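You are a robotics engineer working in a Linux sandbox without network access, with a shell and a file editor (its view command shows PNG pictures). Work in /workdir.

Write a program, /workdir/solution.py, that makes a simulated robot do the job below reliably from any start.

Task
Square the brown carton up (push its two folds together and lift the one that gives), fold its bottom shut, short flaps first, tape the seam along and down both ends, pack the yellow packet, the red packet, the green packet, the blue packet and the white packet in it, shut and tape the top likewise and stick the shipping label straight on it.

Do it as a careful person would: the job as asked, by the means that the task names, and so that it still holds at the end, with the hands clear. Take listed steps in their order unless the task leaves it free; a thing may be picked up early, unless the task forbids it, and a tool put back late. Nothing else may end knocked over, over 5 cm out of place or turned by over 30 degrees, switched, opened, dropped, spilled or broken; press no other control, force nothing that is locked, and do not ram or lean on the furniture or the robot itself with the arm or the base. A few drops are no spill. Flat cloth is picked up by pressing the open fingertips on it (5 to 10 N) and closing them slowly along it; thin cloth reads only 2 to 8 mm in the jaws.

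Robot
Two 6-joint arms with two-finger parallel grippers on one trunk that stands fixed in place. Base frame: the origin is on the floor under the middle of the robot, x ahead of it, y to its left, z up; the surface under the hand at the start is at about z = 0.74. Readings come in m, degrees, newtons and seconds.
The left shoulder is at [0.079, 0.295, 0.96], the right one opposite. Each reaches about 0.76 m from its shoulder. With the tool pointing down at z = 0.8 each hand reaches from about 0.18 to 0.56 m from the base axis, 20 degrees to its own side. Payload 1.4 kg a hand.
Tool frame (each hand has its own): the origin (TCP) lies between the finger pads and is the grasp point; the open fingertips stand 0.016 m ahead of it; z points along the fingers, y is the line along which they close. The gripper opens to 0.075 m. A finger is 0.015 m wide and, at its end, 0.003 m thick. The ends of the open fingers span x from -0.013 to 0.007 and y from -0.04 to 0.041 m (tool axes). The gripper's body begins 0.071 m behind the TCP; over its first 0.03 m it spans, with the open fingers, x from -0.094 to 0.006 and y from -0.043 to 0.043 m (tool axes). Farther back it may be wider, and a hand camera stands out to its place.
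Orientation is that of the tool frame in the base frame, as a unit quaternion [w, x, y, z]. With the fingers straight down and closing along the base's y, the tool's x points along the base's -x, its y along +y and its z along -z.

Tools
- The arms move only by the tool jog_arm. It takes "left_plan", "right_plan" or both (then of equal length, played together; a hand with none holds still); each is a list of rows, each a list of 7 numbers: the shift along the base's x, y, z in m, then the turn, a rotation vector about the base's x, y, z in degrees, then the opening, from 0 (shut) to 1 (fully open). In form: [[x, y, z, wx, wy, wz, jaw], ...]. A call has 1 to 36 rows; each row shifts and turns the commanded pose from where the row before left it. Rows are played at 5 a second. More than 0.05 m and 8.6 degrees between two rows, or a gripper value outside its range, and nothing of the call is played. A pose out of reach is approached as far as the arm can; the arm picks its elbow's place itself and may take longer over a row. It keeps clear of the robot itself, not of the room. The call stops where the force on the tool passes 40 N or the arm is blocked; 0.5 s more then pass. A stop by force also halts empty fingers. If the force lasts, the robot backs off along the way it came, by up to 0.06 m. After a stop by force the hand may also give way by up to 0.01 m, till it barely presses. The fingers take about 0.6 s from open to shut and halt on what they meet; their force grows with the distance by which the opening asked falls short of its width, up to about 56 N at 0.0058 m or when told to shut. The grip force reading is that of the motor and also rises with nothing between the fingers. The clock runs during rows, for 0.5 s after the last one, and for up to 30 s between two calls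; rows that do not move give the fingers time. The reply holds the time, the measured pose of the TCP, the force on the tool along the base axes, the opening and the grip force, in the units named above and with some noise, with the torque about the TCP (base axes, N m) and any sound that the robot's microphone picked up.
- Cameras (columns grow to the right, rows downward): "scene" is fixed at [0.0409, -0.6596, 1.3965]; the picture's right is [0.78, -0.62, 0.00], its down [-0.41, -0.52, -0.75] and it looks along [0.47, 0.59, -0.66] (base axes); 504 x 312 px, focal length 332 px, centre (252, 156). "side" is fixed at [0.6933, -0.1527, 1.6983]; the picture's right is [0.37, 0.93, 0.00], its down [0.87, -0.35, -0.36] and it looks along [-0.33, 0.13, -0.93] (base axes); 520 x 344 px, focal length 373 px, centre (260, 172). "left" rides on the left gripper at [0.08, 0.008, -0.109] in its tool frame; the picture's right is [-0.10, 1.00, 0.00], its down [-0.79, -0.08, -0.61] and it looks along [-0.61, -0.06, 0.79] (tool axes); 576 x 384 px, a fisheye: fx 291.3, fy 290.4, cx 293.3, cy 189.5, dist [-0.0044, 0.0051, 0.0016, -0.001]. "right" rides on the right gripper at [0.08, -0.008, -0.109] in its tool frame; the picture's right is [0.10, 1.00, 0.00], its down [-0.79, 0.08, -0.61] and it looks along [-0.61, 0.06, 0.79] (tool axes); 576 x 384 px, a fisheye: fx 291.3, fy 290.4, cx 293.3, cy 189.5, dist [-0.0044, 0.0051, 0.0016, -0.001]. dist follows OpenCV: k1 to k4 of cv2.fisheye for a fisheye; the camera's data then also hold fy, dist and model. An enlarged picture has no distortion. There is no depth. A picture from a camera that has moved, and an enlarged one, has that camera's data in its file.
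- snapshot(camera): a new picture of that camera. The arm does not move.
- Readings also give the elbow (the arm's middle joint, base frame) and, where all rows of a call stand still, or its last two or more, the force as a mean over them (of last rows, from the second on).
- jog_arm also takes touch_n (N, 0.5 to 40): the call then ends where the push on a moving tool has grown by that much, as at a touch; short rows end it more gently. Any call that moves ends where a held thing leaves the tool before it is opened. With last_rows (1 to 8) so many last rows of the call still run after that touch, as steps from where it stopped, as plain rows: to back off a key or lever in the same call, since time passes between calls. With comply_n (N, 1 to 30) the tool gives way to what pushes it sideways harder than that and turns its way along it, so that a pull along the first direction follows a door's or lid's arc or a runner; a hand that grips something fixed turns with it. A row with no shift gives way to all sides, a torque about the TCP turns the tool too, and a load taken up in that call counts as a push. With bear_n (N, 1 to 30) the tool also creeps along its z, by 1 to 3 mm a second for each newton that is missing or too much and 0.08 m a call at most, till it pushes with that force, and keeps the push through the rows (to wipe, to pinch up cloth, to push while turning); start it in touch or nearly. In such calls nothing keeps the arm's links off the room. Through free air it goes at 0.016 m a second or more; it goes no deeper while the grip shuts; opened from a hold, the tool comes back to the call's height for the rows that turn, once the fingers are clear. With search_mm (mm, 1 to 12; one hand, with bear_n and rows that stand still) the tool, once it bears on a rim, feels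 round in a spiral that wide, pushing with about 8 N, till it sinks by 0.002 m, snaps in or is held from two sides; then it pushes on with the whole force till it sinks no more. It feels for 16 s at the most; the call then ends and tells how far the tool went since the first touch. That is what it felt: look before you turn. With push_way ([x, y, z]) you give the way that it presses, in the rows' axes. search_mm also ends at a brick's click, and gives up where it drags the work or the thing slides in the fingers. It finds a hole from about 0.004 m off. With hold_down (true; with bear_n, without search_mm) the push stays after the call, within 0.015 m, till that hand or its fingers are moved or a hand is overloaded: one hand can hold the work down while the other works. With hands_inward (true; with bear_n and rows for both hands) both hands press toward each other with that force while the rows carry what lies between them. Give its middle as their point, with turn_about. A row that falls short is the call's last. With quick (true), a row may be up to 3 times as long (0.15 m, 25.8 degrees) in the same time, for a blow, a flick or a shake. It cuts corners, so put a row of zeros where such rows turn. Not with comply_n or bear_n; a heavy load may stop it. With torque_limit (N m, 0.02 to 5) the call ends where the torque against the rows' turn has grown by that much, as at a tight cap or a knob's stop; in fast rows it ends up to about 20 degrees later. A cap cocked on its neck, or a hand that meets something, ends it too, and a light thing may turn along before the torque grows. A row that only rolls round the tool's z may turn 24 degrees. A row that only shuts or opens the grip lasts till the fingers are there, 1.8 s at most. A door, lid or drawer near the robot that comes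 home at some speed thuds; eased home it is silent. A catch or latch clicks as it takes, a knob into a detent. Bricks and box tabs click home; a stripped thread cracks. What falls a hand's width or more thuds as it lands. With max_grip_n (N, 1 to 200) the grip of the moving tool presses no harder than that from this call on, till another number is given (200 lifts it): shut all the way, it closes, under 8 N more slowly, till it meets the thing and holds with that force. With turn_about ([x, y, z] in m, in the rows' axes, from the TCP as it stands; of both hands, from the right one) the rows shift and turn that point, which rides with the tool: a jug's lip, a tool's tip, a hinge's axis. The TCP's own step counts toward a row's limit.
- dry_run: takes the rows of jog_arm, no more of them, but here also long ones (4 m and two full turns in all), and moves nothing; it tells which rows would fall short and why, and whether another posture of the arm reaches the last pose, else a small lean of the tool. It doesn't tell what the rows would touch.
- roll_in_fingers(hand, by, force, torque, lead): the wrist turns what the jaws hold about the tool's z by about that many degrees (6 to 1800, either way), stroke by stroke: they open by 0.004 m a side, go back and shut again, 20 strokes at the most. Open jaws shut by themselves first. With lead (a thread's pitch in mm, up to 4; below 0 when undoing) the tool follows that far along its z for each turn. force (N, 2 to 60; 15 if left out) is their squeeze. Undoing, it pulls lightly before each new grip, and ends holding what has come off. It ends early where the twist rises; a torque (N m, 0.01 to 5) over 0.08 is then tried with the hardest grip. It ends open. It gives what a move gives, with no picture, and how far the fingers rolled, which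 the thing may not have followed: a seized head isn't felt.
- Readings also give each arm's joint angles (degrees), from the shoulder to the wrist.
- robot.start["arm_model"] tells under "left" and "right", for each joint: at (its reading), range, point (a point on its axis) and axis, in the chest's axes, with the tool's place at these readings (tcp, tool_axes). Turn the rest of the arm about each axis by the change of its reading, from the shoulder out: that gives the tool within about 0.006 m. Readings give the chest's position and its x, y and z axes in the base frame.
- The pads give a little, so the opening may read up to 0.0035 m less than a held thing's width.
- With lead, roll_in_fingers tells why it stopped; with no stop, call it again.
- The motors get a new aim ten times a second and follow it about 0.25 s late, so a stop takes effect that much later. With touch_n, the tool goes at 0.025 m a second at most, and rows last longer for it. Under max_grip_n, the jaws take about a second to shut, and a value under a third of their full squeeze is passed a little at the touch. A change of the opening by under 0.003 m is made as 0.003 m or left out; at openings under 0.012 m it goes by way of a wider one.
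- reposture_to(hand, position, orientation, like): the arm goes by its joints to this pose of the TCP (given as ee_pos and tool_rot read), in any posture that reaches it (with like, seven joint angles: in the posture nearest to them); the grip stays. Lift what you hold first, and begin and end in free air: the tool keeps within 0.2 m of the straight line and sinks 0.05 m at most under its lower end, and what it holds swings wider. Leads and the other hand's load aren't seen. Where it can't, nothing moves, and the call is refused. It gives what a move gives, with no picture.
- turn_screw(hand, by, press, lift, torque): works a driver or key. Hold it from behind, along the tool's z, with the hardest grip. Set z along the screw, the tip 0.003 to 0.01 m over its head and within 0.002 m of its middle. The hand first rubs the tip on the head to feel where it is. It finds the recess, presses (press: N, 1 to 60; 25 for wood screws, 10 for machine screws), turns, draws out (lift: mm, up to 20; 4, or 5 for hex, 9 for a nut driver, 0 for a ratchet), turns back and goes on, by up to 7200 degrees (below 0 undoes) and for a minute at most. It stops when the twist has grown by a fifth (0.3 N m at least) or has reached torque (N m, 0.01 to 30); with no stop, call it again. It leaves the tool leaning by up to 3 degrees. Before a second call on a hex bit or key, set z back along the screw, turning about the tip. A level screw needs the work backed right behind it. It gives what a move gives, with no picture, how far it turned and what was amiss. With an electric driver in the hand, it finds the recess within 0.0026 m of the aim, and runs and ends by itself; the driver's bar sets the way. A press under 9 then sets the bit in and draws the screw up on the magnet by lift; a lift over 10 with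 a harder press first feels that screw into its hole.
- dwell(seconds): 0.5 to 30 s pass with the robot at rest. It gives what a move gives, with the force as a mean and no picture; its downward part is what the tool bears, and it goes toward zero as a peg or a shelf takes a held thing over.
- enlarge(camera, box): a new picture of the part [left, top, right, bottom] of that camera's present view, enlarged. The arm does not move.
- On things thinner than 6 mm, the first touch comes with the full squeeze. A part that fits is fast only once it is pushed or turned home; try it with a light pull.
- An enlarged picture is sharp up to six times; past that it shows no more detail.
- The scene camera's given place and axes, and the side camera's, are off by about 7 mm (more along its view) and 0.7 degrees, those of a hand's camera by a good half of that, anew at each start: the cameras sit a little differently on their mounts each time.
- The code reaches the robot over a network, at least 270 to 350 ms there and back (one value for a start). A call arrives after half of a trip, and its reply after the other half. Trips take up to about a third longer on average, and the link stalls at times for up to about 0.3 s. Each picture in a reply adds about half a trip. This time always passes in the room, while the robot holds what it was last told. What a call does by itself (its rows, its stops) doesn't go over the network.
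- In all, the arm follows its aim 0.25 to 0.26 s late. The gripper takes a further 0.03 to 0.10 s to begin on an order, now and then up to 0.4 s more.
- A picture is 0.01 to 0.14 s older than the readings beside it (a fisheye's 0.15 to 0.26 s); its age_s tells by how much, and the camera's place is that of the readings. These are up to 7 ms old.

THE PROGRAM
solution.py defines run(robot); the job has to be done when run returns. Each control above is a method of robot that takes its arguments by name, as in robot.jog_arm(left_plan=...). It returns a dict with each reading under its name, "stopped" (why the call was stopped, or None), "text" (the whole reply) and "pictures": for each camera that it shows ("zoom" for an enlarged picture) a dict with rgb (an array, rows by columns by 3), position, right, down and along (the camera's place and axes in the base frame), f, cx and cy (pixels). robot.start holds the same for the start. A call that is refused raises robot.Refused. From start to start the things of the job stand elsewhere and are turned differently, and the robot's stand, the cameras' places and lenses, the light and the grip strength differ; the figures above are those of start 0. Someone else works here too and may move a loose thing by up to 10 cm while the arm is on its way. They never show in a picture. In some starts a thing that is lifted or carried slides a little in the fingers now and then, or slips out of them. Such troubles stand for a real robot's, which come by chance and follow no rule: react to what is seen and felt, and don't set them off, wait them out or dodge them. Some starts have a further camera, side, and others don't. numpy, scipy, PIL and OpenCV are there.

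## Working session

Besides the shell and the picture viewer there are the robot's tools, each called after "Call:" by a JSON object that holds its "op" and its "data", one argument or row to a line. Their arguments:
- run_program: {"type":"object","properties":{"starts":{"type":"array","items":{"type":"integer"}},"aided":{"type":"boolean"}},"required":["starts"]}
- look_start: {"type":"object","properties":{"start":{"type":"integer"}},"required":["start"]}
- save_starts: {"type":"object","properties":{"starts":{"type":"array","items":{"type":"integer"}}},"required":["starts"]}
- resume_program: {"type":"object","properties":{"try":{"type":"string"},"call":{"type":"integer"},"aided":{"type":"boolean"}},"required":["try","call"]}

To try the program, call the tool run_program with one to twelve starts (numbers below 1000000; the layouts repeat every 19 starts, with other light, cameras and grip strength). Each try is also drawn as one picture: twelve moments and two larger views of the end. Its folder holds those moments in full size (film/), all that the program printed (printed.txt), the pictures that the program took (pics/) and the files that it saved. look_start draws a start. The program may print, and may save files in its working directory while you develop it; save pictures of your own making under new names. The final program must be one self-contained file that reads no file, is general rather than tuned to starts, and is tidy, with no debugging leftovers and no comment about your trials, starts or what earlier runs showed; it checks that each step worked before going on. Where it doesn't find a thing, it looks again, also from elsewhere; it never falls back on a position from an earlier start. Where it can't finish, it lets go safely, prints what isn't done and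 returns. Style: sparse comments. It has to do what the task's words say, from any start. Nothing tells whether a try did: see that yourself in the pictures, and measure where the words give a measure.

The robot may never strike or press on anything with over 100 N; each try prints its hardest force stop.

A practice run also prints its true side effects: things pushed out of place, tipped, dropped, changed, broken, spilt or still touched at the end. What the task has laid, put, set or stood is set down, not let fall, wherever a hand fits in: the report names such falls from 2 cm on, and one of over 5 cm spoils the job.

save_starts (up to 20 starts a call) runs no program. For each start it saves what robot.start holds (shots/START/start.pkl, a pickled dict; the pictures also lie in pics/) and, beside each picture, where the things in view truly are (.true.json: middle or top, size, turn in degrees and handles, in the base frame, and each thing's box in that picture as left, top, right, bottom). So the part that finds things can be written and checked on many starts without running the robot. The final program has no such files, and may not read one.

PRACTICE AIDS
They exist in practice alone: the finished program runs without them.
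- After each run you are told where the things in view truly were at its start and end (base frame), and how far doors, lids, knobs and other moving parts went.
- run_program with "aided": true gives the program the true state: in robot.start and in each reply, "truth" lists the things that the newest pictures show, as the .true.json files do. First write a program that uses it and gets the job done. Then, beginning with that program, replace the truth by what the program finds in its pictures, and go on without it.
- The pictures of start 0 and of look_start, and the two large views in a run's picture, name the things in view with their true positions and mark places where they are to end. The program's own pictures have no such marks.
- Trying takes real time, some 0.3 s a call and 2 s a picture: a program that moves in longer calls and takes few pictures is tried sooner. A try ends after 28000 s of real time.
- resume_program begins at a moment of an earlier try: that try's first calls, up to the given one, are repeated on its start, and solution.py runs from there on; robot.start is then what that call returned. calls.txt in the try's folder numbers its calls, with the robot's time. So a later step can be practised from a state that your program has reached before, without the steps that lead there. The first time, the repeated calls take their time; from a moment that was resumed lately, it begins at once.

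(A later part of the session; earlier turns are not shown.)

```bash
cd /workdir; cat src/carton.py
```

```text
from room import *

# ---------------------------------------------------------------- working the carton
# In the carton's frame x runs along the seam to the right, y away from the robot.

def first_that_fits(options, ease, enough, what):
    """The first option with enough ease, else the easiest one."""
    tried = []
    for option in options:
        tried.append((ease(option), option))
        if tried[-1][0] >= enough:
            return option
    best, option = max(tried, key=lambda t: t[0], default=(-1, None))
    require(best > 1, f'there is no room to {what}')
    return option


def leaning(tilt, lean=0, camera=-Y):
    """Fingers down, tilted toward +x and leaned toward +y."""
    return rot(X, lean) @ tool(-Z + X * tan(tilt), camera)


class Squaring:
    """One hand's poses at its fold of the lying carton; s runs from the left fold toward the right one."""

    def __init__(self, h, carton, across, lean):
        self.frame = carton.at(TABLE) @ pose((-0.1325 - 0.0855 * sin(carton.shear), across, 0))
        self.left, self.lean, self.opened = h == 'left', lean, 90 - carton.shear
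        self.slide = 0.012 + 0.085 * sin(max(carton.shear, 0)) ** 2

    def pose(self, s, z, tilt):
        lean = self.lean * (min(1, (80 - tilt) / 60) if self.lean > 0 else max(0, tilt - 20) / 46)
        return self.frame @ tip(vec(s, 0, z), rot(Y, -tilt) @ leaning(0, lean))

    def beside(self, z):
        if self.left:
            return self.pose(0, z, 25)
        return self.pose(0.268 + 0.17 * cos(self.opened), z + max(0.17 * sin(self.opened) - 0.012, 0), 10 * (self.opened < 20))

    def pushing(self, up, force):
        """Both fingers lean left, to meet the lower wall at the left fold and the upper one at the right: else the carton locks."""
        if self.left:
            return Press(self.pose(0, 0, 25), self.frame[:3, 0] * 0.8 * force - Z * 4)
        return Press(self.pose(0.243 + 0.17 * cos(up), 0.001 + 0.168 * sin(up), np.interp(up, (20, 60), (10, 0))), -self.frame[:3, 0] * force)

    def bending(self, up, force=0, out=0.0):
        s, inward = np.interp(up, (60, 85), (0.008, self.slide)), self.frame[:3, :3] @ vec(1, 0, 0.3)
        if self.left:
            return Press(self.pose(s, 0.025, np.interp(up, (60, 85, 130), (30, 50, 66))), inward * force)
        foot, length = s + 0.247 + (0.007 - 0.025 * cos(up)) / sin(up), np.interp(up, (60, 90), (0.165, 0.145))
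        return Press(self.pose(foot + length * cos(up) + out, length * sin(up), 0), -inward * force)

    def leaving(self):
        if self.left:
            return [self.bending(125).T, self.bending(110).T, self.pose(self.slide - 0.045, 0.06, 50)]
        return [self.bending(100).T, self.bending(85, 0, 0.02).T, shifted(self.bending(85, 0, 0.09).T, Z * 0.03)]

    def path(self):
        work = [self.pushing(up, 0) for up in (0, 30, 60) if up > self.opened - 8] + [self.bending(up) for up in (60, 85, 100, 120, 135)]
        return [self.beside(0.07), self.beside(0), *(press.T for press in work), *self.leaving()]


def raising(carton, spot):
    """The left hand's way in to the upper flap of the lying carton, and from there till it stands on the spot."""
    start, end = apply(carton.at(TABLE), Y * carton.deep), apply(spot.at(TABLE), -Y * HALF_SHORT)
    hinge = vec(0, -carton.deep - HALF_HIGH, 0.175)
    hold = hinge + (-0.045, -0.068, 0)
    pinch = pose(hold, tool(level(30), level(120)))

    def tipped(up):
        k = up / 90
        return placed(*(start + k * (end - start)), carton.yaw + k * k * (spot.yaw - carton.yaw)) @ pose(R=rot(X, -up))

    entry = tipped(0) @ about(hold, X, -12) @ pinch
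    lift = [tipped(up) @ about(hinge, X, up / 6 - 15) @ pinch for up in range(0, 91, 5)]
    return [backed(entry, 0.09), entry], lift


def clasp(carton, h, style, out=0.0, up=0.0):
    """A hand at an end wall: the left with shut fingers, the right with two points."""
    frame = carton.at(TABLE + up + (carton.deep + 0.004 if carton.standing else 0.08))
    if h == 'left':
        return frame @ tip(-X * (0.124 + out), leaning(35 - style[0], style[1], level(-90 - style[2])))
    R = leaning(style[0] - 8, style[1] / 2, -X)
    return frame @ pose(X * (0.121 + out) - R @ vec(0.006, 0, 0.016), R)


def flipping(carton, h):
    """Presses of one pad on an end wall: the way in, and the lift and swing over the far flap."""
    s, frame = SIDE[h], carton.at(0)

    def pad(point, lean, out=0.0, force=0.0):
        R, spot = leaning(-30 * s, lean), point + s * X * (HALF_LONG + out)
        T = pose(spot - 0.014 * R[:, 2] - 0.0375 * s * np.sign(R[0, 1]) * R[:, 1], R)
        return Press(frame @ T, frame[:3, :3] @ vec(-s, 0, 0.1) * force, apply(frame, spot))

    y = -0.069 - 0.004 * s
    low, high = vec(0, y, TABLE + 0.144), vec(0, y, TABLE + 0.226)
    swing = [vec(0, y + 0.212 * sin(a), TABLE + 0.002 + 0.212 * cos(a)) for a in np.linspace(5, 43, 9)]
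    return ([pad(low + (0, -0.02, 0.05), 45, 0.035), pad(low, 45, 0.02), pad(low, 45, 0.004)],
            [pad(low + k * (high - low), 45 - 20 * k, 0, 5.5) for k in np.linspace(0, 1, 11)] + [pad(p, 25, 0, 5.5) for p in swing])


def corner(carton, side, up, back=0.0):
    """The left hand at the left corner of the near (-1) or far (1) flap."""
    hinge = vec(0, side * 0.0865, -0.002)
    R = leaning(62 if side < 0 else 46, 0, -X)
    return backed(carton.rim() @ about(hinge, X, side * up) @ pose(hinge + (-0.097, 0, 0.062), R), back)


def between(a, b, s):
    return replace(a, x=a.x + s * (b.x - a.x), y=a.y + s * (b.y - a.y), yaw=a.yaw + s * (b.yaw - a.yaw))


def apart(a, b):
    return math.hypot(a.x - b.x, a.y - b.y) + 0.002 * abs(a.yaw - b.yaw)


class CartonWork:
    def __init__(self, rig, room):
        self.rig, self.room = rig, room

    def squaring(self, h, ignore=()):
        """The way of squaring that suits this hand."""
        ways = [Squaring(h, self.room.carton, across, lean) for lean in (0, 8, -8, 15, -15, 22, 30) for across in (0.03, 0.005, -0.02)]
        return first_that_fits(ways, lambda way: self.rig.ease(h, way.path(), 0, ('carton', *ignore)), 7, 'square the carton')

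    def fingertips(self):
        """From the left fingertip to the right one: along the carton and up."""
        left, right = (apply(self.rig.tool(h), FINGERTIP) for h in HANDS)
        return ((right - left) @ self.room.carton.at(0)[:3, :3])[::2]

    def push_open(self, ways):
        """Pushes the folds together and lifts the right one as it gives."""
        rig, opened = self.rig, ways[0].opened
        rig.move_both([[way.beside(-0.003) for way in ways]], step=0.004, hold=1)
        require(apply(rig.tool('left'), FINGERTIP)[2] < TABLE + 0.005, 'a fingertip came down on the carton')

        def push(*stages, **options):
            rig.move_both([[way.pushing(*stage) for way in ways] for stage in stages], **options)

        for force in (13, 17, 21) if opened < 8 else (8,):
            push((opened - 3, 0), (opened - 3, 5), (opened + 6, 6), (opened + 6, force), step=0.005, hold=2)
            push(*zip(np.linspace(opened + 9, 62, 9), np.linspace(force - 2, 4, 9)), step=0.008, hold=1)
            if norm(self.fingertips()) < 0.375:
                return
            push((30, 8), (10, 7), (1, 7), step=0.012)
        raise Trouble('the carton does not give')

    def bend_over(self, ways, start):
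        """Card springs back, so the walls are pushed well past square."""
        rig, ups = self.rig, [up for up in (60, 70, 85, 100, 110, 120, 135) if up > start - 10]
        rig.move_both([[way.bending(up, 3 + up / 60) for way in ways] for up in ups], step=0.01, hold=1)
        for force in (7, 9, 11):
            if self.fingertips().sum() > 0.257:
                rig.move_both([[way.bending(135, force) for way in ways]], step=0.006, hold=1)

    def square(self):
        rig, room = self.rig, self.room
        for turn in range(5):
            front = room.carton.at(0) @ pose(-X * 0.0855 * sin(room.carton.shear))
            room.guesses = [replace(room.carton, shear=shear, **dict(zip('xy', apply(front, X * 0.0855 * sin(shear)))))
                            for shear in (room.carton.shear, FLAT_SHEAR, 70, 45, 20, 0)]
            carton = room.see_carton(HANDS, ['shear'])
            if carton.shear < 5 + 2 * turn:
                return
            ways = [self.squaring(h) for h in HANDS]
            rig.travel_both([way.beside(0.07) for way in ways], (0, 0))
            rig.move_both([[way.beside(0.012) for way in ways]], step=0.015)
            if ways[0].opened < 55:
                self.push_open(ways)
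            self.bend_over(ways, ways[0].opened)
            rig.move_both([[way.bending(up, 1) for way in ways] for up in (120, 100, 85)], step=0.014)
            self.bend_over(ways, 95)
            rig.move_both(list(zip(*(way.leaving() for way in ways))), step=0.012)
            x, y, _ = apply(ways[0].frame, X * (ways[0].slide + 0.14) - Y * 0.03)
            room.put_carton(replace(carton, x=x, y=y, shear=0))
        raise Trouble('the carton does not stay square')

    def has_room(self, carton):
        points = np.vstack(carton.shape()[0][1])
        return (carton.x > self.room.edge + 0.075
                and min(box.distance(points).min() for box in self.rig.boxes(['carton'])) > 0.012)

    def clasping(self, h, course):
        styles = [(tilt, lean, twist) for twist in (0, 25, 50) for lean in (0, 12, 24) for tilt in (0, 8, 16, 24)]
        return first_that_fits(styles, lambda style: self.rig.ease(
            h, [clasp(course[0], h, style, 0.034, 0.05)] + [clasp(c, h, style) for c in course], STROKE * (h == 'right'), ['carton']),
            6, 'slide the carton')

    def slide(self, target):
        rig, carton = self.rig, self.room.carton
        course = [between(carton, target, s) for s in np.linspace(0, 1, 12)]
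        style = {h: self.clasping(h, course) for h in HANDS}

        def both(c, *more):
            return [clasp(c, h, style[h], *more) for h in HANDS]

        rig.travel_both(both(carton, 0.034, 0.05), (0, STROKE))
        rig.move_both([both(carton, 0.029), both(carton, 0.014)])
        rig.move_both([both(carton)], step=0.008)
        self.room.put_carton(target)
        rig.move_both([both(c) for c in course], step=0.015, hold=1)
        rig.move_both([both(target, 0.029), both(target, 0.034, 0.04)], step=0.02)

    def place_for(self, ease, wish, yaws, what):
        """Slides the carton, if need be, to where ease(carton) is ample; as near to the wish as can be."""
        for turn in range(3):
            carton = self.room.carton
            if ease(carton) > 5 - 1.5 * turn:
                return carton
            places = [replace(carton, x=x, y=y, yaw=yaw) for x, y, yaw in
                      grid(np.arange(0.33, 0.5, 0.015), np.arange(-0.28, -0.09, 0.02), yaws)]
            places.sort(key=lambda c: apart(c, wish))
            self.slide(first_that_fits(places[:250], lambda c: ease(c) if self.has_room(c) else -1, 11, what))
            self.room.see_carton()
        require(ease(self.room.carton) > 1, f'the carton is in no place to {what}')
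        return self.room.carton

    def stand_up(self, spot):
        rig, room = self.rig, self.room

        def ease(carton):
            if apart(carton, replace(spot, yaw=carton.yaw)) > 0.14:
                return -1
            entry, lift = raising(carton, spot)
            return rig.ease('left', entry + lift[::3], 0.04, ['carton'])

        for _ in range(4):
            if room.carton.standing:
                return
            carton = self.place_for(ease, room.carton, range(-100, -49, 10), 'stand it up')
            entry, lift = raising(carton, spot)
            rig.park('right')
            rig.travel('left', entry[0], 0.042)
            rig.move('left', entry[1], step=0.015)
            room.guesses = [replace(carton, x=spot.x, y=spot.y, yaw=spot.yaw, standing=True)]
            room.guesses += [between(carton, spot, s) for s in (0, 0.5, 1)]
            if rig.grip('left', 0, 25, hold=6) > 0.0012:
                rig.move('left', lift, step=0.015, hold=1)
                room.put_carton(room.guesses[0])
            rig.grip('left', 0.034, hold=4)
            T = rig.tool('left')
            rig.move('left', rig.arm['left'].nearest(shifted(backed(T, 0.04), Z * 0.05 * room.carton.standing)), step=0.012)
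            room.see_carton(HANDS, ['shear'] * (not carton.floored))
        raise Trouble('the carton does not stand')

    def squeeze(self, along):
        """How far the carton keeps the two hands from where they are sent."""
        return sum(SIDE[h] * (self.rig.read(h) - self.rig.sent[h])[:3, 3] @ along for h in HANDS)

    def swing_over(self, carton):
        """Lifts the carton by its near corners, so that it swings round, and lays it down; True if it stayed in the hands."""
        rig, along = self.rig, carton.at(0)[:3, 0]
        way_in, swing = (list(zip(*part)) for part in zip(*(flipping(carton, h) for h in HANDS)))
        rig.travel_both([press.T for press in way_in[0]], (STROKE, STROKE))
        rig.move_both(way_in[1:], step=0.012)
        for first, last in ((0, 1), (1, 7), (7, 11), (11, 15), (15, 20)):
            rig.move_both(swing[first:last], step=0.012 if first else 0.006, turn=4, hold=1)
            held = self.squeeze(along) > 0.016
            if not held:
                break
        rig.move_both([[shifted(press.T, SIDE[h] * along * out + Z * up) for h, press in zip(HANDS, swing[last - 1])]
                       for out, up in ((0.004, 0), (0.025, 0.005), (0.035, 0.06 * (last > 15)))], step=0.012)
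        return held

    def flip(self, wish):
        """Lays the carton over, away from the robot, so that its open end faces the robot."""
        rig, room = self.rig, self.room

        def laid(carton, beyond=0.08):
            x, y, _ = apply(carton.at(0), Y * beyond)
            return Carton(x, y, carton.yaw, floored=True)

        def ease(carton):
            if abs(carton.yaw + 78) > 16 or not self.has_room(laid(carton)):
                return -1
            return min(rig.ease(h, sum(flipping(carton, h), [])[::2], STROKE, ['carton']) for h in HANDS)

        for _ in range(4):
            if room.carton.floored:
                return
            carton = self.place_for(ease, wish, (-70, -75, -80), 'turn it over')
            room.guesses = [laid(carton, beyond) for beyond in (0, -0.09, -0.045, 0.04, 0.08)] + [carton]
            if self.swing_over(carton):
                room.guesses = [laid(carton)]
            rig.things['carton'] = [box for guess in room.guesses for box in guess.boxes()]
            room.see_carton()
        raise Trouble('the carton does not turn over')

    def finger(self, h, a, w, z, tilt, lean, camera=-X):
        T = self.room.carton.rim() @ tip(vec(a, w, z - 0.002), leaning(tilt, lean, camera))
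        return self.rig.arm[h].nearest(T, keep=7)

    def corner(self, *where):
        return corner(self.room.carton, *where)

    def ease(self, carton):
        return self.rig.ease('left', [corner(carton, *where) for where in ((-1, 0), (-1, 60, 0.055), (-1, 75), (1, 74))], 0.04, ['carton'])

    def fold_ends(self):
        rig, most = self.rig, 106 if self.room.carton.floored else 120

        def both(a, z, tilt):
            return [self.finger(h, SIDE[h] * a, -0.025, z, -SIDE[h] * tilt, 15 * (h == 'right'), -Y) for h in HANDS]

        rig.travel_both(both(0.165, 0.07, 25), (0, 0))
        rig.move_both([both(0.143, 0.063, 30)] + [both(0.126 - 0.06 * sin(up), 0.06 * cos(up), 30 - up / 8)
                                                    for up in np.linspace(0, most, 9)], step=0.01)
        rig.move_both([both(0.075, 0.03, 20), both(0.09, 0.11, 25)], step=0.02)
        self.room.put_carton(replace(self.room.carton, ends=0.54 * most, shear=0))

    def pinch_corner(self, side, up):
        rig = self.rig
        rig.move('left', [self.corner(side, up, 0.02), self.corner(side, up)], step=0.015)
        require(rig.grip('left', 0, 15, hold=5) > 0.0012, 'the fingers missed the flap')

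    def holder(self, a, w, z, tilt=35, lean=25):
        return self.finger('right', a, w, z, -tilt, lean)

    def fold_near(self):
        """The left hand folds the near flap; it jams on a short flap that the right hand isn't keeping down."""
        rig, start, holder = self.rig, self.room.carton.near, self.holder
        rig.travel_both((self.corner(-1, start, 0.07), holder(0.03, 0, 0.12, 25, 30)), (0.042, 0))
        rig.move('right', [holder(-0.06, 0.03, 0.11, 30, 30), holder(-0.06, 0.04, 0.04), holder(-0.06, 0.04, -0.012)], step=0.015)
        self.pinch_corner(-1, start)
        rig.move('left', [self.corner(-1, up) for up in np.linspace(start, 43, 4)], turn=5)
        rig.move('right', holder(-0.04, 0.046, 0.014, 27, 14), step=0.015)
        for a, *slant in ((0.06, 2, 8), (-0.052, 25, 12)):
            rig.move('right', [holder(a, 0.04, z, *slant) for z in (0.03, -0.012)], step=0.02)
            rig.move('left', [self.corner(-1, up) for up in (60, 75)], turn=5, hold=1)
            jammed = rig.tool('left')[2, 3] - self.corner(-1, 75)[2, 3] > 0.011
            if jammed:
                rig.move('left', self.corner(-1, 60), turn=5)
            rig.move('right', holder(a, 0.04, 0.045, *slant))
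            if not jammed:
                break
        else:
            raise Trouble('the near flap jams')
        rig.move('right', [holder(0.075, -0.035, 0.055, 15, 20), holder(0.075, -0.035, 0.024, 15, 20)], step=0.02)
        rig.move('left', self.corner(-1, 66), 0.036, hold=2)
        rig.move('left', self.corner(-1, 60, 0.055))

    def press_near(self):
        rig, flat = self.rig, self.holder(0.075, -0.036, 0.004, 15, 20)
        rig.move('right', [flat, Press(flat, -Z * 8)], step=0.01, hold=1)
        self.room.put_carton(replace(self.room.carton, near=90, ends=90))
        require(self.height('right') < 0.012, 'the near flap does not go down')

    def fold_far(self):
        rig, start = self.rig, self.room.carton.far
        rig.travel('left', self.corner(1, start, 0.07), 0.042)
        self.pinch_corner(1, start)
        rig.move('left', [self.corner(1, up) for up in (*np.linspace(start, 74, 6), 58, 41)], turn=5)
        rig.grip('left', 0.042)
        rig.move('left', self.corner(1, 41, 0.06))
        self.room.put_carton(replace(self.room.carton, far=38))

    def height(self, h, point=FINGERTIP):
        return apply(inv(self.room.carton.rim()) @ self.rig.tool(h), point)[..., 2]

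    def hold_flaps(self):
        """One open finger of the left hand takes the far flap down, the other takes over the near one."""
        rig, room, jaw = self.rig, self.room, 0.055
        arc = [self.finger('left', -0.085, 0.087 - jaw / 2 - 0.06 * sin(up), 0.005 + 0.06 * cos(up), 28, 0) for up in (20, 35, 50, 70, 90)]
        rig.travel('left', shifted(arc[0], Z * 0.03), jaw)
        rig.move('left', arc + [Press(arc[-1], -Z * 16)], step=0.01, hold=1)
        room.put_carton(replace(room.carton, far=90))
        rig.move('right', [self.holder(0.085, -0.036, 0.03, 15, 20), self.holder(0.1, -0.03, 0.07, 15, 20)])
        require(self.height('left', FINGERTIP + np.outer((-1, 1), Y * jaw / 2)).max() < 0.011, 'the flaps are not flat under the fingers')

    def fold_flaps(self):
        """Ends with the left hand keeping the flaps shut."""
        rig, room = self.rig, self.room
        if room.carton.near < 20:
            self.fold_ends()
            room.see_carton(HANDS, ['ends'])
        if room.carton.far < 20 and room.carton.near < 46:
            self.fold_near()
        else:
            arc = [self.holder(0.075, 0.055 * sin(up) - 0.0865, 0.055 * cos(up), 15, 20) for up in (10, 30, 50, 70)]
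            rig.travel('right', shifted(arc[0], Z * 0.04), 0)
            rig.move('right', arc, step=0.012)
        self.press_near()
        room.see_carton(['left'])
        if room.carton.far < 30:
            self.fold_far()
        self.hold_flaps()
        room.see_carton(['right'], pictures=[room.eyes.take('left')])
```

```bash
cd /workdir; cat src/rig.py src/job.py
```

```text
from arm import *

# ---------------------------------------------------------------- motion

NO_BALLS = np.zeros((0, 4))
PARK = {h: pose((0.27, -0.47 * SIDE[h], 1.0), DOWN) for h in HANDS}


class Press:
    """A tool pose at which a point (the fingertip if none is given) is to exert a force."""

    def __init__(self, T, force, point=None):
        self.T, self.force = T, force
        self.point = apply(T, FINGERTIP) if point is None else point


class Load:
    """What a hand carries, in its tool frame."""

    def __init__(self, balls=NO_BALLS, weight=0.0, middle=np.zeros(3)):
        self.balls, self.weight, self.middle = balls, weight, middle


class Rig:
    """Both arms. Poses given and returned are true ones; the joints' offsets are allowed for here."""

    def __init__(self, robot):
        self.robot, self.reply = robot, robot.start
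        self.arm = {h: Arm(h, self.reply['arm_model'][h], vec(*self.reply['chest position'])) for h in HANDS}
        self.sent = {h: self.read(h) for h in HANDS}
        self.unsure = {h: False for h in HANDS}
        self.jaw = {h: min(self.opening(h), STROKE) for h in HANDS}
        self.load = {h: Load() for h in HANDS}
        self.things, self.heard, self.idle = {}, [], set(HANDS)

    def call(self, name, **args):
        try:
            reply = getattr(self.robot, name)(**args)
        except self.robot.Refused as refusal:
            raise Trouble(f'{name} was refused: {refusal}') from None
        if 'left_ee_pos' in reply:
            self.reply = reply
        self.heard += re.findall(r'heard: (.*)', reply.get('text') or '')
        return reply

    def read(self, h):
        w, x, y, z = self.reply[h + '_tool_rot']
        return pose(self.reply[h + '_ee_pos'] + self.arm[h].shift, Rotation.from_quat([x, y, z, w]).as_matrix())

    def correct(self, h, offset, shift):
        arm = self.arm[h]
        self.sent[h] = shifted(self.sent[h], shift - arm.shift)
        arm.base, arm.offset, arm.shift = arm.base + shift - arm.shift, offset, shift

    def joints(self, h):
        return self.arm[h].true(self.arm[h].ik(self.read(h))[0])

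    def aimed(self, h):
        return self.arm[h].true(self.arm[h].ik(self.sent[h])[0])

    def tool(self, h):
        return self.arm[h].fk(self.joints(h))

    def opening(self, h):
        return self.reply[h + '_opening']

    def force(self, h):
        return vec(*self.reply[h + '_ft_force'])

    def lead(self, h, q):
        arm, load = self.arm[h], self.load[h]
        return arm.give(q, apply(arm.fk(q), load.middle), Z * load.weight) if load.weight else 0

    def command(self, h, goal):
        arm = self.arm[h]
        T = goal.T if isinstance(goal, Press) else goal
        q, margin = arm.ik(T)
        if margin < 1:
            near = arm.nearest(T, keep=1.5)
            q, margin = arm.ik(near)
            if margin < 0 or angle(T, near) > 20:
                raise Trouble(f'the {h} hand cannot reach {T[:3, 3].round(3)}')
        lead = self.lead(h, q) + (arm.give(q, goal.point, goal.force) if isinstance(goal, Press) else 0)
        return arm.fk(arm.motor(q, lead))

    def play(self, paths, jaw=None, step=0.03, turn=7.0, hold=0, **options):
        """Plays commanded poses, the same number for each hand; True if it ended at a touch."""
        self.jaw.update({h: w for h, w in (jaw or {}).items() if w is not None})
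        self.idle -= set(paths)
        track = {h: [self.sent[h]] for h in paths}
        for ends in zip(*paths.values()):
            legs = [(h, track[h][-1], end) for h, end in zip(paths, ends)]
            n = max(max(norm((b - a)[:3, 3]) / step, angle(a, b) / turn, 1) for _, a, b in legs)
            n = math.ceil(n - 1e-6)
            for h, a, b in legs:
                track[h] += [blend(a, b, (k + 1) / n) for k in range(n)]
        for h in track:
            track[h] += track[h][-1:] * hold
        for first in range(0, len(next(iter(track.values()))) - 1, 36):
            plans = {}
            for h, poses in track.items():
                part = poses[first:first + 37]
                plans[h + '_plan'] = [[*map(float, (b - a)[:3, 3]), *map(float, np.degrees(logr(b[:3, :3] @ a[:3, :3].T))),
                                       float(min(1.0, self.jaw[h] / STROKE))] for a, b in zip(part, part[1:])]
                self.sent[h] = part[-1]
            reply = self.call('jog_arm', **plans, **options)
            short = re.search(r'.*out of reach.*', reply['text'])
            if reply['stopped'] or short:
                for h in track:
                    self.sent[h], self.unsure[h] = self.read(h), True
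                if 'touch_n' in options and not short and 'limit' not in reply['stopped']:
                    return True
                raise Trouble(reply['stopped'] or short.group())
        return False

    def move(self, h, goals, jaw=None, **options):
        goals = goals if isinstance(goals, list) else [goals]
        return self.play({h: [self.command(h, g) for g in goals]}, {h: jaw}, **options)

    def move_both(self, pairs, **options):
        return self.play({h: [self.command(h, pair[k]) for pair in pairs] for k, h in enumerate(HANDS)}, **options)

    def grip(self, h, jaw, force=None, hold=3):
        options = {} if force is None else {'max_grip_n': force}
        self.play({h: [self.sent[h]]}, {h: jaw}, hold=hold, **options)
        return self.opening(h)

    def settle(self, h, T, within=0.002):
        """Takes out what the soft joints trail; for free air."""
        now = self.tool(h)
        if norm((T - now)[:3, 3]) > within:
            self.play({h: [pose(self.sent[h][:3, 3] + 0.8 * (T - now)[:3, 3], self.sent[h][:3, :3])]})

    def boxes(self, ignore=()):
        return [box for name, boxes in self.things.items() if name not in ignore for box in boxes]

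    def clearance(self, h, q, jaw=None, ignore=(), other=True, load=None, floor=TABLE):
        """Clearance of the arm at joints q from the table, the things, the trunk and the other arm."""
        arm, load = self.arm[h], self.load[h].balls if load is None else load
        hull = arm.balls(q)
        fine = arm.balls(q, np.vstack([hand_balls(self.jaw[h] if jaw is None else jaw), load]))[..., 4:, :]
        room = np.minimum(box_gap(fine, self.boxes(ignore)), (fine[..., 2] - fine[..., 3]).min(-1) - floor)
        room = np.minimum(room, trunk_gap(np.concatenate([hull[..., 4:, :], fine[..., 11:, :]], -2)))
        room = np.minimum(room, gap(hull[..., :3, :], hull[..., 15:, :]) - 0.025)
        if other:
            o = OTHER[h]
            theirs = self.arm[o].balls(self.aimed(o), np.vstack([HULL_BALLS, self.load[o].balls]))
            room = np.minimum(room, gap(arm.balls(q, np.vstack([HULL_BALLS, load])), theirs) - 0.02)
        return room

    def ease(self, h, poses, jaw=STROKE, ignore=(), load=NO_BALLS, floor=TABLE - 0.03):
        """The least margin along a path, or along each of several: degrees at the joints, millimetres from things."""
        q, margin = self.arm[h].ik(np.array([g.T if isinstance(g, Press) else g for g in poses]))
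        ease = margin.min(-1, keepdims=True)
        within = ease[..., 0] > 0
        room = self.clearance(h, q[within], jaw, ignore, False, load, floor)
        ease[within] = np.minimum(ease[within], 1000 * room.min(-1, keepdims=True))
        return ease[..., 0]

    def route(self, h, a, b, margin, **what):
        """A list of postures from a to b with free straight joint moves between them, or None."""
        arm, ends = self.arm[h], np.array([a, b])
        at_ends = self.clearance(h, ends, **what)

        def free(p, q):
            path = np.linspace(p, q, int(np.abs(q - p).max() / 2.5) + 2)
            allowed = (at_ends - 0.002 + 0.0006 * np.abs(path[:, None] - ends).max(-1)).min(-1)
            return (self.clearance(h, path, **what) >= np.minimum(allowed, margin)).all()

        if free(a, b):
            return [a, b]
        rng = np.random.default_rng(0)
        away = [arm.nearest(shifted(backed(T, back), Z * up)) for T in arm.fk(ends)
                for back, up in ((0.04, 0), (0.1, 0), (0, 0.04), (0, 0.09), (0, 0.15), (0, 0.22), (0.05, 0.1))]
        away, reach = arm.ik(np.array(away))
        wild = a + rng.uniform(0, 1, (400, 1)) * (b - a) + rng.normal(0, 1, (400, 6)) * (20, 25, 25, 30, 25, 25)
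        wild = wild[(arm.margin(wild) > 6) & (wild[:, 2] > 35) & (np.abs(wild[:, 4] - 90) < 70)]
        wild = wild[(np.abs(arm.ik(arm.fk(wild))[0] - wild).max(-1) < 1) & (arm.fk(wild)[:, 2, 2] < 0)]
        nodes = np.vstack([ends, away[reach > 2], wild[self.clearance(h, wild, **what) > margin + 0.01][:70]])
        cost = norm((nodes[:, None] - nodes) * (1.5, 1.5, 1, 0.7, 0.7, 0.4)) + 8
        known = set()
        for _ in range(400):
            before = dijkstra(cost, directed=False, indices=1, return_predecessors=True)[1]
            if before[0] < 0:
                break
            chain = [0]
            while chain[-1] != 1:
                chain.append(before[chain[-1]])
            for i, j in zip(chain, chain[1:]):
                if (i, j) not in known and not free(nodes[i], nodes[j]):
                    cost[i, j] = cost[j, i] = 0
                    break
                known.add((i, j))
            else:
                return list(nodes[chain])
        return None

    def travel(self, h, goal, jaw=None, ignore=(), step=0.045, hold=0):
        """Goes round everything to a pose or a posture."""
        arm = self.arm[h]
        if goal.shape == (4, 4):
            goal, margin = arm.ik(arm.nearest(goal, keep=2))
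            if margin < 0:
                raise Trouble(f'the {h} hand cannot get there')
        what = dict(jaw=self.opening(h) if jaw is None else jaw, ignore=ignore)
        o = OTHER[h]
        if o in self.idle and gap(arm.balls(np.linspace(self.joints(h), goal, 8)), self.arm[o].balls(self.aimed(o))).min() < 0.045:
            self.idle.clear()
            self.park(o)
        for margin in (0.025, 0.01, 0.002):
            route = self.route(h, self.joints(h), goal, margin, **what)
            if route:
                break
        else:
            raise Trouble(f'no free way for the {h} hand')
        poses = [self.sent[h]] * (2 if what['jaw'] < self.opening(h) - 0.01 else 0)
        for p, q in zip(route, route[1:]):
            line = np.linspace(p, q, 60)
            line = arm.fk(arm.motor(line, self.lead(h, line)))
            last = line[0]
            for T, after in zip(line[1:], line[2:]):
                if norm((after - last)[:3, 3]) > step or angle(after, last) > 8:
                    poses.append(T)
                    last = T
            poses.append(line[-1])
        self.play({h: poses}, {h: jaw}, step=0.049, turn=8.5, hold=hold)
        if self.unsure[h]:
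            x, y, z, w = map(float, Rotation.from_matrix(self.sent[h][:3, :3]).as_quat())
            self.call('reposture_to', hand=h, position=[*map(float, self.sent[h][:3, 3] - arm.shift)],
                      orientation=[w, x, y, z], like=[*map(float, self.reply[h + '_joint angles'])])
            self.unsure[h] = False

    def travel_both(self, pair, jaws=(None, None), ignore=()):
        goals, jaws = dict(zip(HANDS, pair)), dict(zip(HANDS, jaws))
        postures = {h: self.arm[h].ik(goals[h])[0] for h in HANDS}
        apart = {h: gap(self.arm[h].balls(postures[h]), self.arm[OTHER[h]].balls(self.aimed(OTHER[h]))) for h in HANDS}
        first = max(HANDS, key=apart.get)
        if apart[first] < 0.04:
            self.park(OTHER[first])
        self.idle.clear()
        for h in (first, OTHER[first]):
            self.travel(h, goals[h], jaws[h], ignore)

    def park(self, h, jaw=None):
        if norm((self.tool(h) - PARK[h])[:3, 3]) > 0.03:
            self.travel(h, PARK[h], jaw)
from things import *

# ---------------------------------------------------------------- the job


class Job:
    def __init__(self, robot):
        self.rig = Rig(robot)
        self.room = Room(self.rig)
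        self.carton, self.packets, self.tape, self.label = (
            work(self.rig, self.room) for work in (CartonWork, PacketWork, TapeWork, LabelWork))
        self.spot = None

    def steps(self):
        packing = [(f'packing the {colour} packet', self.pack, colour) for colour in COLOURS]
        return [('looking round', self.look_round), ('laying the tape gun ready', self.ready_gun), ('making room', self.make_room),
                ('squaring the carton', self.carton.square), ('standing it up', self.stand_up),
                ('folding the bottom', self.fold), ('taping the bottom', self.seal),
                ('turning it over', self.flip), ('standing it on its bottom', self.stand_up), *packing,
                ('folding the top', self.fold), ('taping the top', self.seal),
                ('sticking the label on', self.label.stick), ('putting the tape gun back', self.tape.turn_back)]

    def look_round(self):
        room = self.room
        pictures = room.tour()
        room.eyes.calibrate(pictures)
        room.survey(pictures)

    def hand_sweep(self, h, ignore):
        path = np.array(self.carton.squaring(h, ignore).path())
        return self.rig.arm[h].balls(self.rig.arm[h].ik(path)[0], hand_balls(0)).reshape(-1, 4)

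    def ready_gun(self):
        self.rig.park('left')
        self.tape.turn_ready(self.hand_sweep('right', ['gun', *COLOURS]))

    def make_room(self):
        room = self.room
        y = np.clip(apply(room.where['gun'], ROLL)[1] + 0.25, -0.175, -0.15)
        self.spot = Carton(np.interp(room.edge, (0.15, 0.31), (0.39, 0.42)), y, -41, standing=True)
        sweep = self.hand_sweep('left', COLOURS)
        sweep = sweep[sweep[:, 2] - sweep[:, 3] < TABLE + 0.06]

        def in_the_way(places, size):
            rim = apply(places, traced(rectangle(-0.5, 0.5, -0.5, 0.5, 0.5), 4) * size)
            under_hand = gap(np.concatenate([rim, 0 * rim[..., :1]], -1), sweep) < 0.012
            return under_hand | ((rim[..., 1] < y + 0.175) & (rim[..., 0] < self.spot.x + 0.23)).any(-1)

        self.packets.clear_away(in_the_way)

    def stand_up(self):
        self.carton.stand_up(self.spot)

    def flip(self):
        self.spot = replace(self.spot, x=0.435)
        self.carton.flip(replace(self.spot, x=0.42, yaw=-75))

    def fold(self):
        room, tape = self.room, self.tape

        def ease(carton):
            return min(tape.ease(carton), self.carton.ease(carton)) if apart(carton, self.spot) < 0.06 else -1

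        if room.carton.floored:
            room.see_carton()
        self.carton.place_for(ease, self.spot, (-35, -40, -45), 'tape it')
        gun = room.where['gun']
        if tape.reach(gun, TAPING) < 3 or box_gap(carried(gun, GUN_BALLS), room.carton.boxes()) < 0.03:
            tape.bring(tape.rest)
        self.carton.fold_flaps()

    def seal(self):
        if min(self.room.carton.near, self.room.carton.far) < 80 or 'left' in self.rig.idle:
            self.fold()
        self.tape.tape()

    def pack(self, colour):
        self.packets.pack(colour)

    def let_go(self):
        """Draws the hands back from what they touch and sets down what they carry."""
        rig, room = self.rig, self.room
        if room.carton and room.carton.standing and room.carton.near > 80:
            room.guesses = [replace(room.carton, near=51, far=51), room.carton]
            rig.things['carton'] = room.carton.boxes() + room.guesses[0].boxes()
        for h in HANDS:
            if not rig.load[h].weight:
                if rig.jaw[h] == 0 and rig.opening(h) > 0.0012:
                    rig.grip(h, min(rig.opening(h) + 0.03, STROKE))
                rig.load[h] = Load()
                rig.move(h, rig.arm[h].nearest(shifted(backed(rig.tool(h), 0.035), Z * 0.05)), step=0.015)
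        if self.packets.held:
            self.packets.free_hand()
        if self.tape.grasp is not None:
            self.tape.free_hand()

    def recover(self):
        room = self.room
        self.let_go()
        if room.carton and self.spot:
            guess = (room.guesses or [room.carton])[0]
            room.see_carton(HANDS, ['shear'] * (not guess.floored and guess.ends < 30) + ['near', 'far'] * (guess.ends > 30))
        for name in sorted(room.missing):
            room.hunt(name)

    def attempt(self, what, step, *args):
        for _ in range(4):
            try:
                step(*args)
                return True
            except Trouble as trouble:
                print(f'{what}: {trouble}')
            try:
                self.recover()
            except Trouble as trouble:
                print(f'after {what}: {trouble}')
        return False


def run(robot):
    job = Job(robot)
    steps = job.steps()
    for k, step in enumerate(steps):
        if not job.attempt(*step):
            print('Not done:', ', '.join(what for what, *_ in steps[k:]))
            break
    for h in HANDS:
        job.attempt('clearing the hands', job.rig.park, h)
```

```bash
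cd /workdir; cat w/real.py; cat lc; ./lc 092_start5 'step 14' 120 200
```

```text
"""dev harness: runs the job's steps on the simulator, logs belief against truth, saves states for resume"""
from hz import *
import job as jobm, room as roomm, traceback
from job import *
S=os.getcwd().split('start')[-1]
PARTS=lambda J:dict(job=J,rig=J.rig,room=J.room,eyes=J.room.eyes,carton=J.carton,packets=J.packets,tape=J.tape,label=J.label)
REFS=('robot','rig','room','eyes','packets','tape','label')
def dump(J): return {k:{a:b for a,b in o.__dict__.items() if a not in REFS and a!='views' and not(k=='job' and a=='carton') and not callable(b)} for k,o in PARTS(J).items()}
def restore(J,D):
    for k,o in PARTS(J).items(): o.__dict__.update(D[k])
def fresh(r,since=8): return {k:t for k,t in r.truth.items() if t['at']>=r.time-since}
def cartonerr(r,c,since=8):
    T=fresh(r,since); P=c.plates().mean(1)[::3]; d=[]; s=''
    for k,t in T.items():
        if k=='brown carton' or (k.startswith('brown carton') and k.endswith('wall')):
            e=P-vec(*t['centre']); d.append(e[norm(e).argmin()])
    if d: s+='err%s'%(1000*np.mean(d,0)).round().astype(int)
    if 'brown carton' in T: s+=' dyaw%.1f tilt%s'%(wrap(c.yaw-T['brown carton']['yaw'],180),T['brown carton'].get('tilt'))
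    return s+' '+' '.join('%s=%d'%(k[13:].replace(' flap','').replace(' bottom','B').replace(' top','T').replace(' wall','W').replace('ight','').replace('eft','').replace('ront','').replace('ack',''),round(t['now'])) for k,t in sorted(T.items()) if k.startswith('brown carton ') and 'now' in t and abs(t['now'])>2)
def cs(c): return '(%.3f %.3f %.0f sh%.0f %s%s e%.0f n%.0f f%.0f)'%(c.x,c.y,c.yaw,c.shear,'S' if c.standing else 'L','F' if c.floored else '',c.ends,c.near,c.far)
NAMES={'gun':'red tape gun','label':'shipping label',**{c:c+' packet' for c in COLOURS}}
def thingerr(r,name,T,since=8):
    t=fresh(r,since).get(NAMES[name])
    return 'err%s dyaw%.1f'%((1000*(T[:3,3]-vec(*t['centre']))).round().astype(int),wrap(heading(T[:,0])-t['yaw'],180))+(' tilt%s'%t['tilt'] if t.get('tilt') else '') if t else 'no truth'
def overlay(p,shape):
    im=p.rgb.copy(); im[p.hidden]=im[p.hidden]//2
    for _,polys in shape:
        for q in polys: cv2.polylines(im,[np.rint(np.clip(p.project(q),-3000,3000)*16).astype(np.int32)],True,(0,255,0),1,cv2.LINE_AA,4)
    return im[...,::-1]
def bare(pics):
    import copy; out=[copy.copy(p) for p in pics]
    for p in out: p.colours=None
    return out
def spy(J,r):
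    R=J.room; fc=R.fit_carton; po=R.pick_out
    def fit_carton(pictures,guesses,*a,**k):
        t0=time.process_time(); ok=fc(pictures,guesses,*a,**k); c=R.carton
        print('  #%d fit %s q%.2f'%(r.n,ok,R.quality),cs(c),cartonerr(r,c,60 if len(pictures)>4 else 12),'cpu%.1f'%(time.process_time()-t0))
        cv2.imwrite('fit%d.jpg'%r.n,np.hstack([overlay(p,c.shape()) for p in pictures[-3:]]))
        pickle.dump((bare(pictures),guesses,a,k,dump(J),fresh(r,12)),open('fit%d.pkl'%r.n,'wb'))
        return ok
    def pick_out(name,pictures,*a,**k):
        ok=po(name,pictures,*a,**k)
        print('  #%d see %s %s'%(r.n,name,ok),R.where[name][:2,3].round(3) if ok else '',thingerr(r,name,R.where[name],90 if len(pictures)>4 else 8) if ok else '')
        if len(pictures)<5: pickle.dump((bare(pictures),name,a,k,dump(J),fresh(r,12)),open('see%d.pkl'%r.n,'wb'))
        return ok
    R.fit_carton,R.pick_out=fit_carton,pick_out
    ot=R.on_top
    def on_top(*a): v=ot(*a); print('   on_top',a[0],'%.2f'%v); return v
    R.on_top=on_top; R.__dict__.setdefault('views',[])
    tp=J.tape; sg=tp.sight; sk=tp.stroke
    def sight():
        try: sg()
        finally: d=tp.grasp@inv(TAPING); print('   sight droop %.1f'%np.degrees(-logr(d[:3,:3])[1]),'shift',(1000*(tp.grasp-TAPING)[:3,3]).round(1))
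    def stroke(name,*a,**k): v=sk(name,*a,**k); roller(J,name+' ['+v+']'); return v
    tp.sight,tp.stroke=sight,stroke
def glance(r,tag):
    ims=[snap(r,c).rgb for c in r.cams]; cv2.imwrite('step_%s.jpg'%tag,np.hstack([i[:312] for i in ims])[...,::-1])
def nearstate(t):
    f=min(glob.glob('/workdir/states/%s/*.pkl'%S),key=lambda f:abs(float(f.split('/')[-1][:-4])-t)); print('state',f,t); return f
def roller(J,tag=''):
    rig=J.rig; G=inv(J.room.carton.rim())@rig.tool('right')@inv(J.tape.grasp); p=apply(G,ROLLER)*1000; F=rig.force('right')@J.room.carton.rim()[:3,:3]
    print('      roller %s a%.0f w%.0f z%.0f lean%.0f side%.0f yaw%.0f F%s tq%s o%.4f'%(tag,*p,np.degrees(np.arctan2(G[0,0],-G[2,0])),np.degrees(np.arcsin(G[2,2])),np.degrees(np.arcsin(G[0,2])),F.round(),(vec(*rig.reply['right_wrist_torque'])@J.room.carton.rim()[:3,:3]).round(2),rig.opening('right')))
def begin(robot,limit=3000):
    r=Shim(robot,limit); os.makedirs('/workdir/states/'+S,exist_ok=True)
    if 'arm_model' in r.start and r.time<1: r.first=dict(r.start); J=Job(r); k=0
    else:
        if 'time_s' not in r.start: raise SystemExit('no time in start')
        k,r.n,r.first,D=pickle.load(open(nearstate(r.time),'rb')); r.start=r.first; J=Job(r); restore(J,D)
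    r.cams=[c for c in('side','scene') if c in r.first['pictures']]
    spy(J,r); return r,J,k
def mark(r,J,k,tag=''):
    J.rig.call('dwell',seconds=.5)
    pickle.dump((k,r.n,r.first,dump(J)),open('/workdir/states/%s/%.1f.pkl'%(S,r.time),'wb')); print('== step %d %s call %d t%.0f'%(k,tag,r.n,r.time))
def go(robot,upto=99,tries=1,hook=None):
    r,J,k0=begin(robot)
    if hook: hook(r,J)
    steps=J.steps()
    for k in range(k0,min(upto+1,len(steps))):
        what,step,*a=steps[k]
        if k>k0: mark(r,J,k,what)
        ok=False
        T=tries(k) if callable(tries) else tries
        for _ in range(T):
            try: step(*a); ok=True; break
            except Trouble as e:
                print('!! TROUBLE',what,':',e,[l.name+':%d'%l.lineno for l in traceback.extract_tb(e.__traceback__)[1:]],'call',r.n); glance(r,'trouble%d'%r.n)
                for h in HANDS: show(J.rig,h)
                if T>1:
                    try: J.recover()
                    except Trouble as e: print('!! in recover',e)
        glance(r,k)
        if J.room.carton and k>2: print('   now',cs(J.room.carton),cartonerr(r,J.room.carton,3))
        if k==0 and ok: R=J.room; print('   edge %.3f right %.3f wood %.3f leaflet'%(R.edge,R.right_edge,R.wood),J.rig.things['leaflet'][0].T[:2,3].round(2),'agree',R.eyes.agreeing.astype(int)); pickle.dump(dump(J),open('/workdir/states/survey%d.pkl'%(int(S)%19),'wb'))
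        if not ok: print('STOPPED at step',k); return r,J
    mark(r,J,k+1,'end'); return r,J
def chatty(r,J,truth=True):
    p=J.rig.play
    def play(paths,*a,**k):
        try: return p(paths,*a,**k)
        finally:
            s=''
            for h in paths:
                T=J.rig.tool(h); e=(J.rig.read(h)-J.rig.sent[h])[:3,3]*1000
                s+=' %s%s e%s %.0f° F%s'%(h[0],apply(T,FINGERTIP).round(3),e.round().astype(int),angle(J.rig.read(h),J.rig.sent[h]),J.rig.force(h).round().astype(int))
            if truth and (len(paths)>1 or truth>1): snap(r,r.cams[0]); s+=' '+' '.join(x for x in cartonerr(r,J.room.carton,.1).split() if '=' in x or 'tilt' in x)
            print('    #%d'%r.n,s)
    J.rig.play=play
#!/bin/bash
# lc [run] [from] [n]: compact log
d=$(/workdir/last); [ -n "$1" ] && [ "$1" != . ] && d=$(ls -d /workdir/runs/$1*|head -1)
awk "/${2:-.}/,0" $d/log.txt | sed "s/[bflr]B=90 \?//g;s/bW=92 //;s/[lr]W=88 \?//g;s/'size.*'yaw'/yaw/;s/tilt90 //;s/ cpu0\..//;s/  */ /g" | cut -c1-${4:-210} | head -${3:-90}
== step 14 folding the top call 398 t975
 #402 fit True q0.80 (0.444 -0.178 -41 sh0 SF e0 n0 f0) err[ 6 -3 1] dyaw0.6
== step 14 flaps call 403 t985
 #405 r[ 0.555 -0.313 0.913] e[ 4 -7 -1] 2° F[-10 3 -3] 
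 #407 l[ 0.303 -0.09 0.916] e[-1 -2 3] 1° F[-4 6 -2] 
 #409 l[ 0.381 -0.156 0.833] e[ 4 -4 6] 2° F[-6 8 3] r[ 0.484 -0.244 0.83 ] e[ 5 -2 2] 1° F[10 -2 7] lT=95 rT=105 
 #411 l[ 0.361 -0.14 0.954] e[ 0 -3 0] 1° F[ 7 -7 1] r[ 0.496 -0.263 0.949] e[ 1 -6 -5] 1° F[9 0 3] lT=49 rT=55 
 #413 l[ 0.371 -0.111 0.999] e[3 1 1] 1° F[-8 8 -5] lT=49 rT=55 
 #416 r[ 0.485 -0.364 0.962] e[ 4 -4 2] 1° F[-1 2 3] lT=49 rT=55 
 #417 fit True q0.64 (0.440 -0.176 -43 sh0 SF e58 n0 f0) err[ 1 -1 1] dyaw-0.6 lT=49 rT=55
 #419 l[ 0.272 -0.137 0.925] e[-3 5 -6] 2° F[0 0 3] lT=49 rT=55 
 #421 r[ 0.464 -0.2 0.964] e[ 2 -3 0] 2° F[ 9 -2 1] lT=49 rT=55 
 #423 r[ 0.423 -0.112 0.836] e[ 0 -5 4] 1° F[-1 -1 6] lT=49 rT=101
 #425 l[ 0.321 -0.181 0.897] e[ 0 3 -2] 1° F[-3 7 1] lT=49 rT=101
 #427 l[ 0.322 -0.183 0.899] e[1 1 1] 0° F[ 1 -4 2] lT=49 rT=102
 #429 l[ 0.351 -0.162 0.899] e[ 4 -4 15] 6° F[-3 0 5] bT=6 lT=49 rT=100
 #431 r[ 0.447 -0.118 0.858] e[ 5 -2 0] 2° F[-5 -1 -1] bT=6 lT=49 rT=94
 #433 r[ 0.508 -0.192 0.835] e[-3 -5 3] 1° F[2 0 7] bT=6 lT=50 rT=94 
 #435 l[ 0.369 -0.149 0.904] e[11 -3 43] 11° F[-5 -1 13] bT=6 lT=50 rT=94 
 #437 l[ 0.362 -0.156 0.908] e[ 8 -5 35] 8° F[0 6 6] lT=49 rT=94 
 #439 r[ 0.519 -0.193 0.883] e[ 7 -5 -6] 1° F[ 1 0 -3] lT=49 rT=93 
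 #441 r[ 0.43 -0.119 0.833] e[ 1 -7 1] 1° F[0 0 2] lT=49 rT=91
 #443 l[ 0.367 -0.15 0.909] e[ 9 -4 48] 11° F[-2 -1 16] bT=6 lT=49 rT=89
 #445 l[ 0.361 -0.157 0.917] e[0 0 0] 0° F[1 1 2] bT=4 lT=49 rT=88
!! TROUBLE folding the top : stopped in row 3 (left hand): the held thing left the tool; the commanded pose is now the measured one ['fold:70', 'ff:7', 'fold_flaps:379', 'fold_near:334', 'move:118', '
 t1072 l p[ 0.355 -0.142 0.918] e[0. 0. 0.] er0.0 F[0.6 1.1 2.2] o0.0187 g11 q[ 46 37 127 -70 69 60]
 t1072 r p[ 0.435 -0.126 0.846] e[ 2. -7. -0.] er1.1 F[-0.6 -0.4 -0.1] o0.0000 g0 q[10 48 76 63 64 49]
 now (0.440 -0.176 -43 sh0 SF e58 n0 f0) err[-34 -10 1] dyaw17.4 bT=4 lT=49 rT=88
STOPPED at step 14
```

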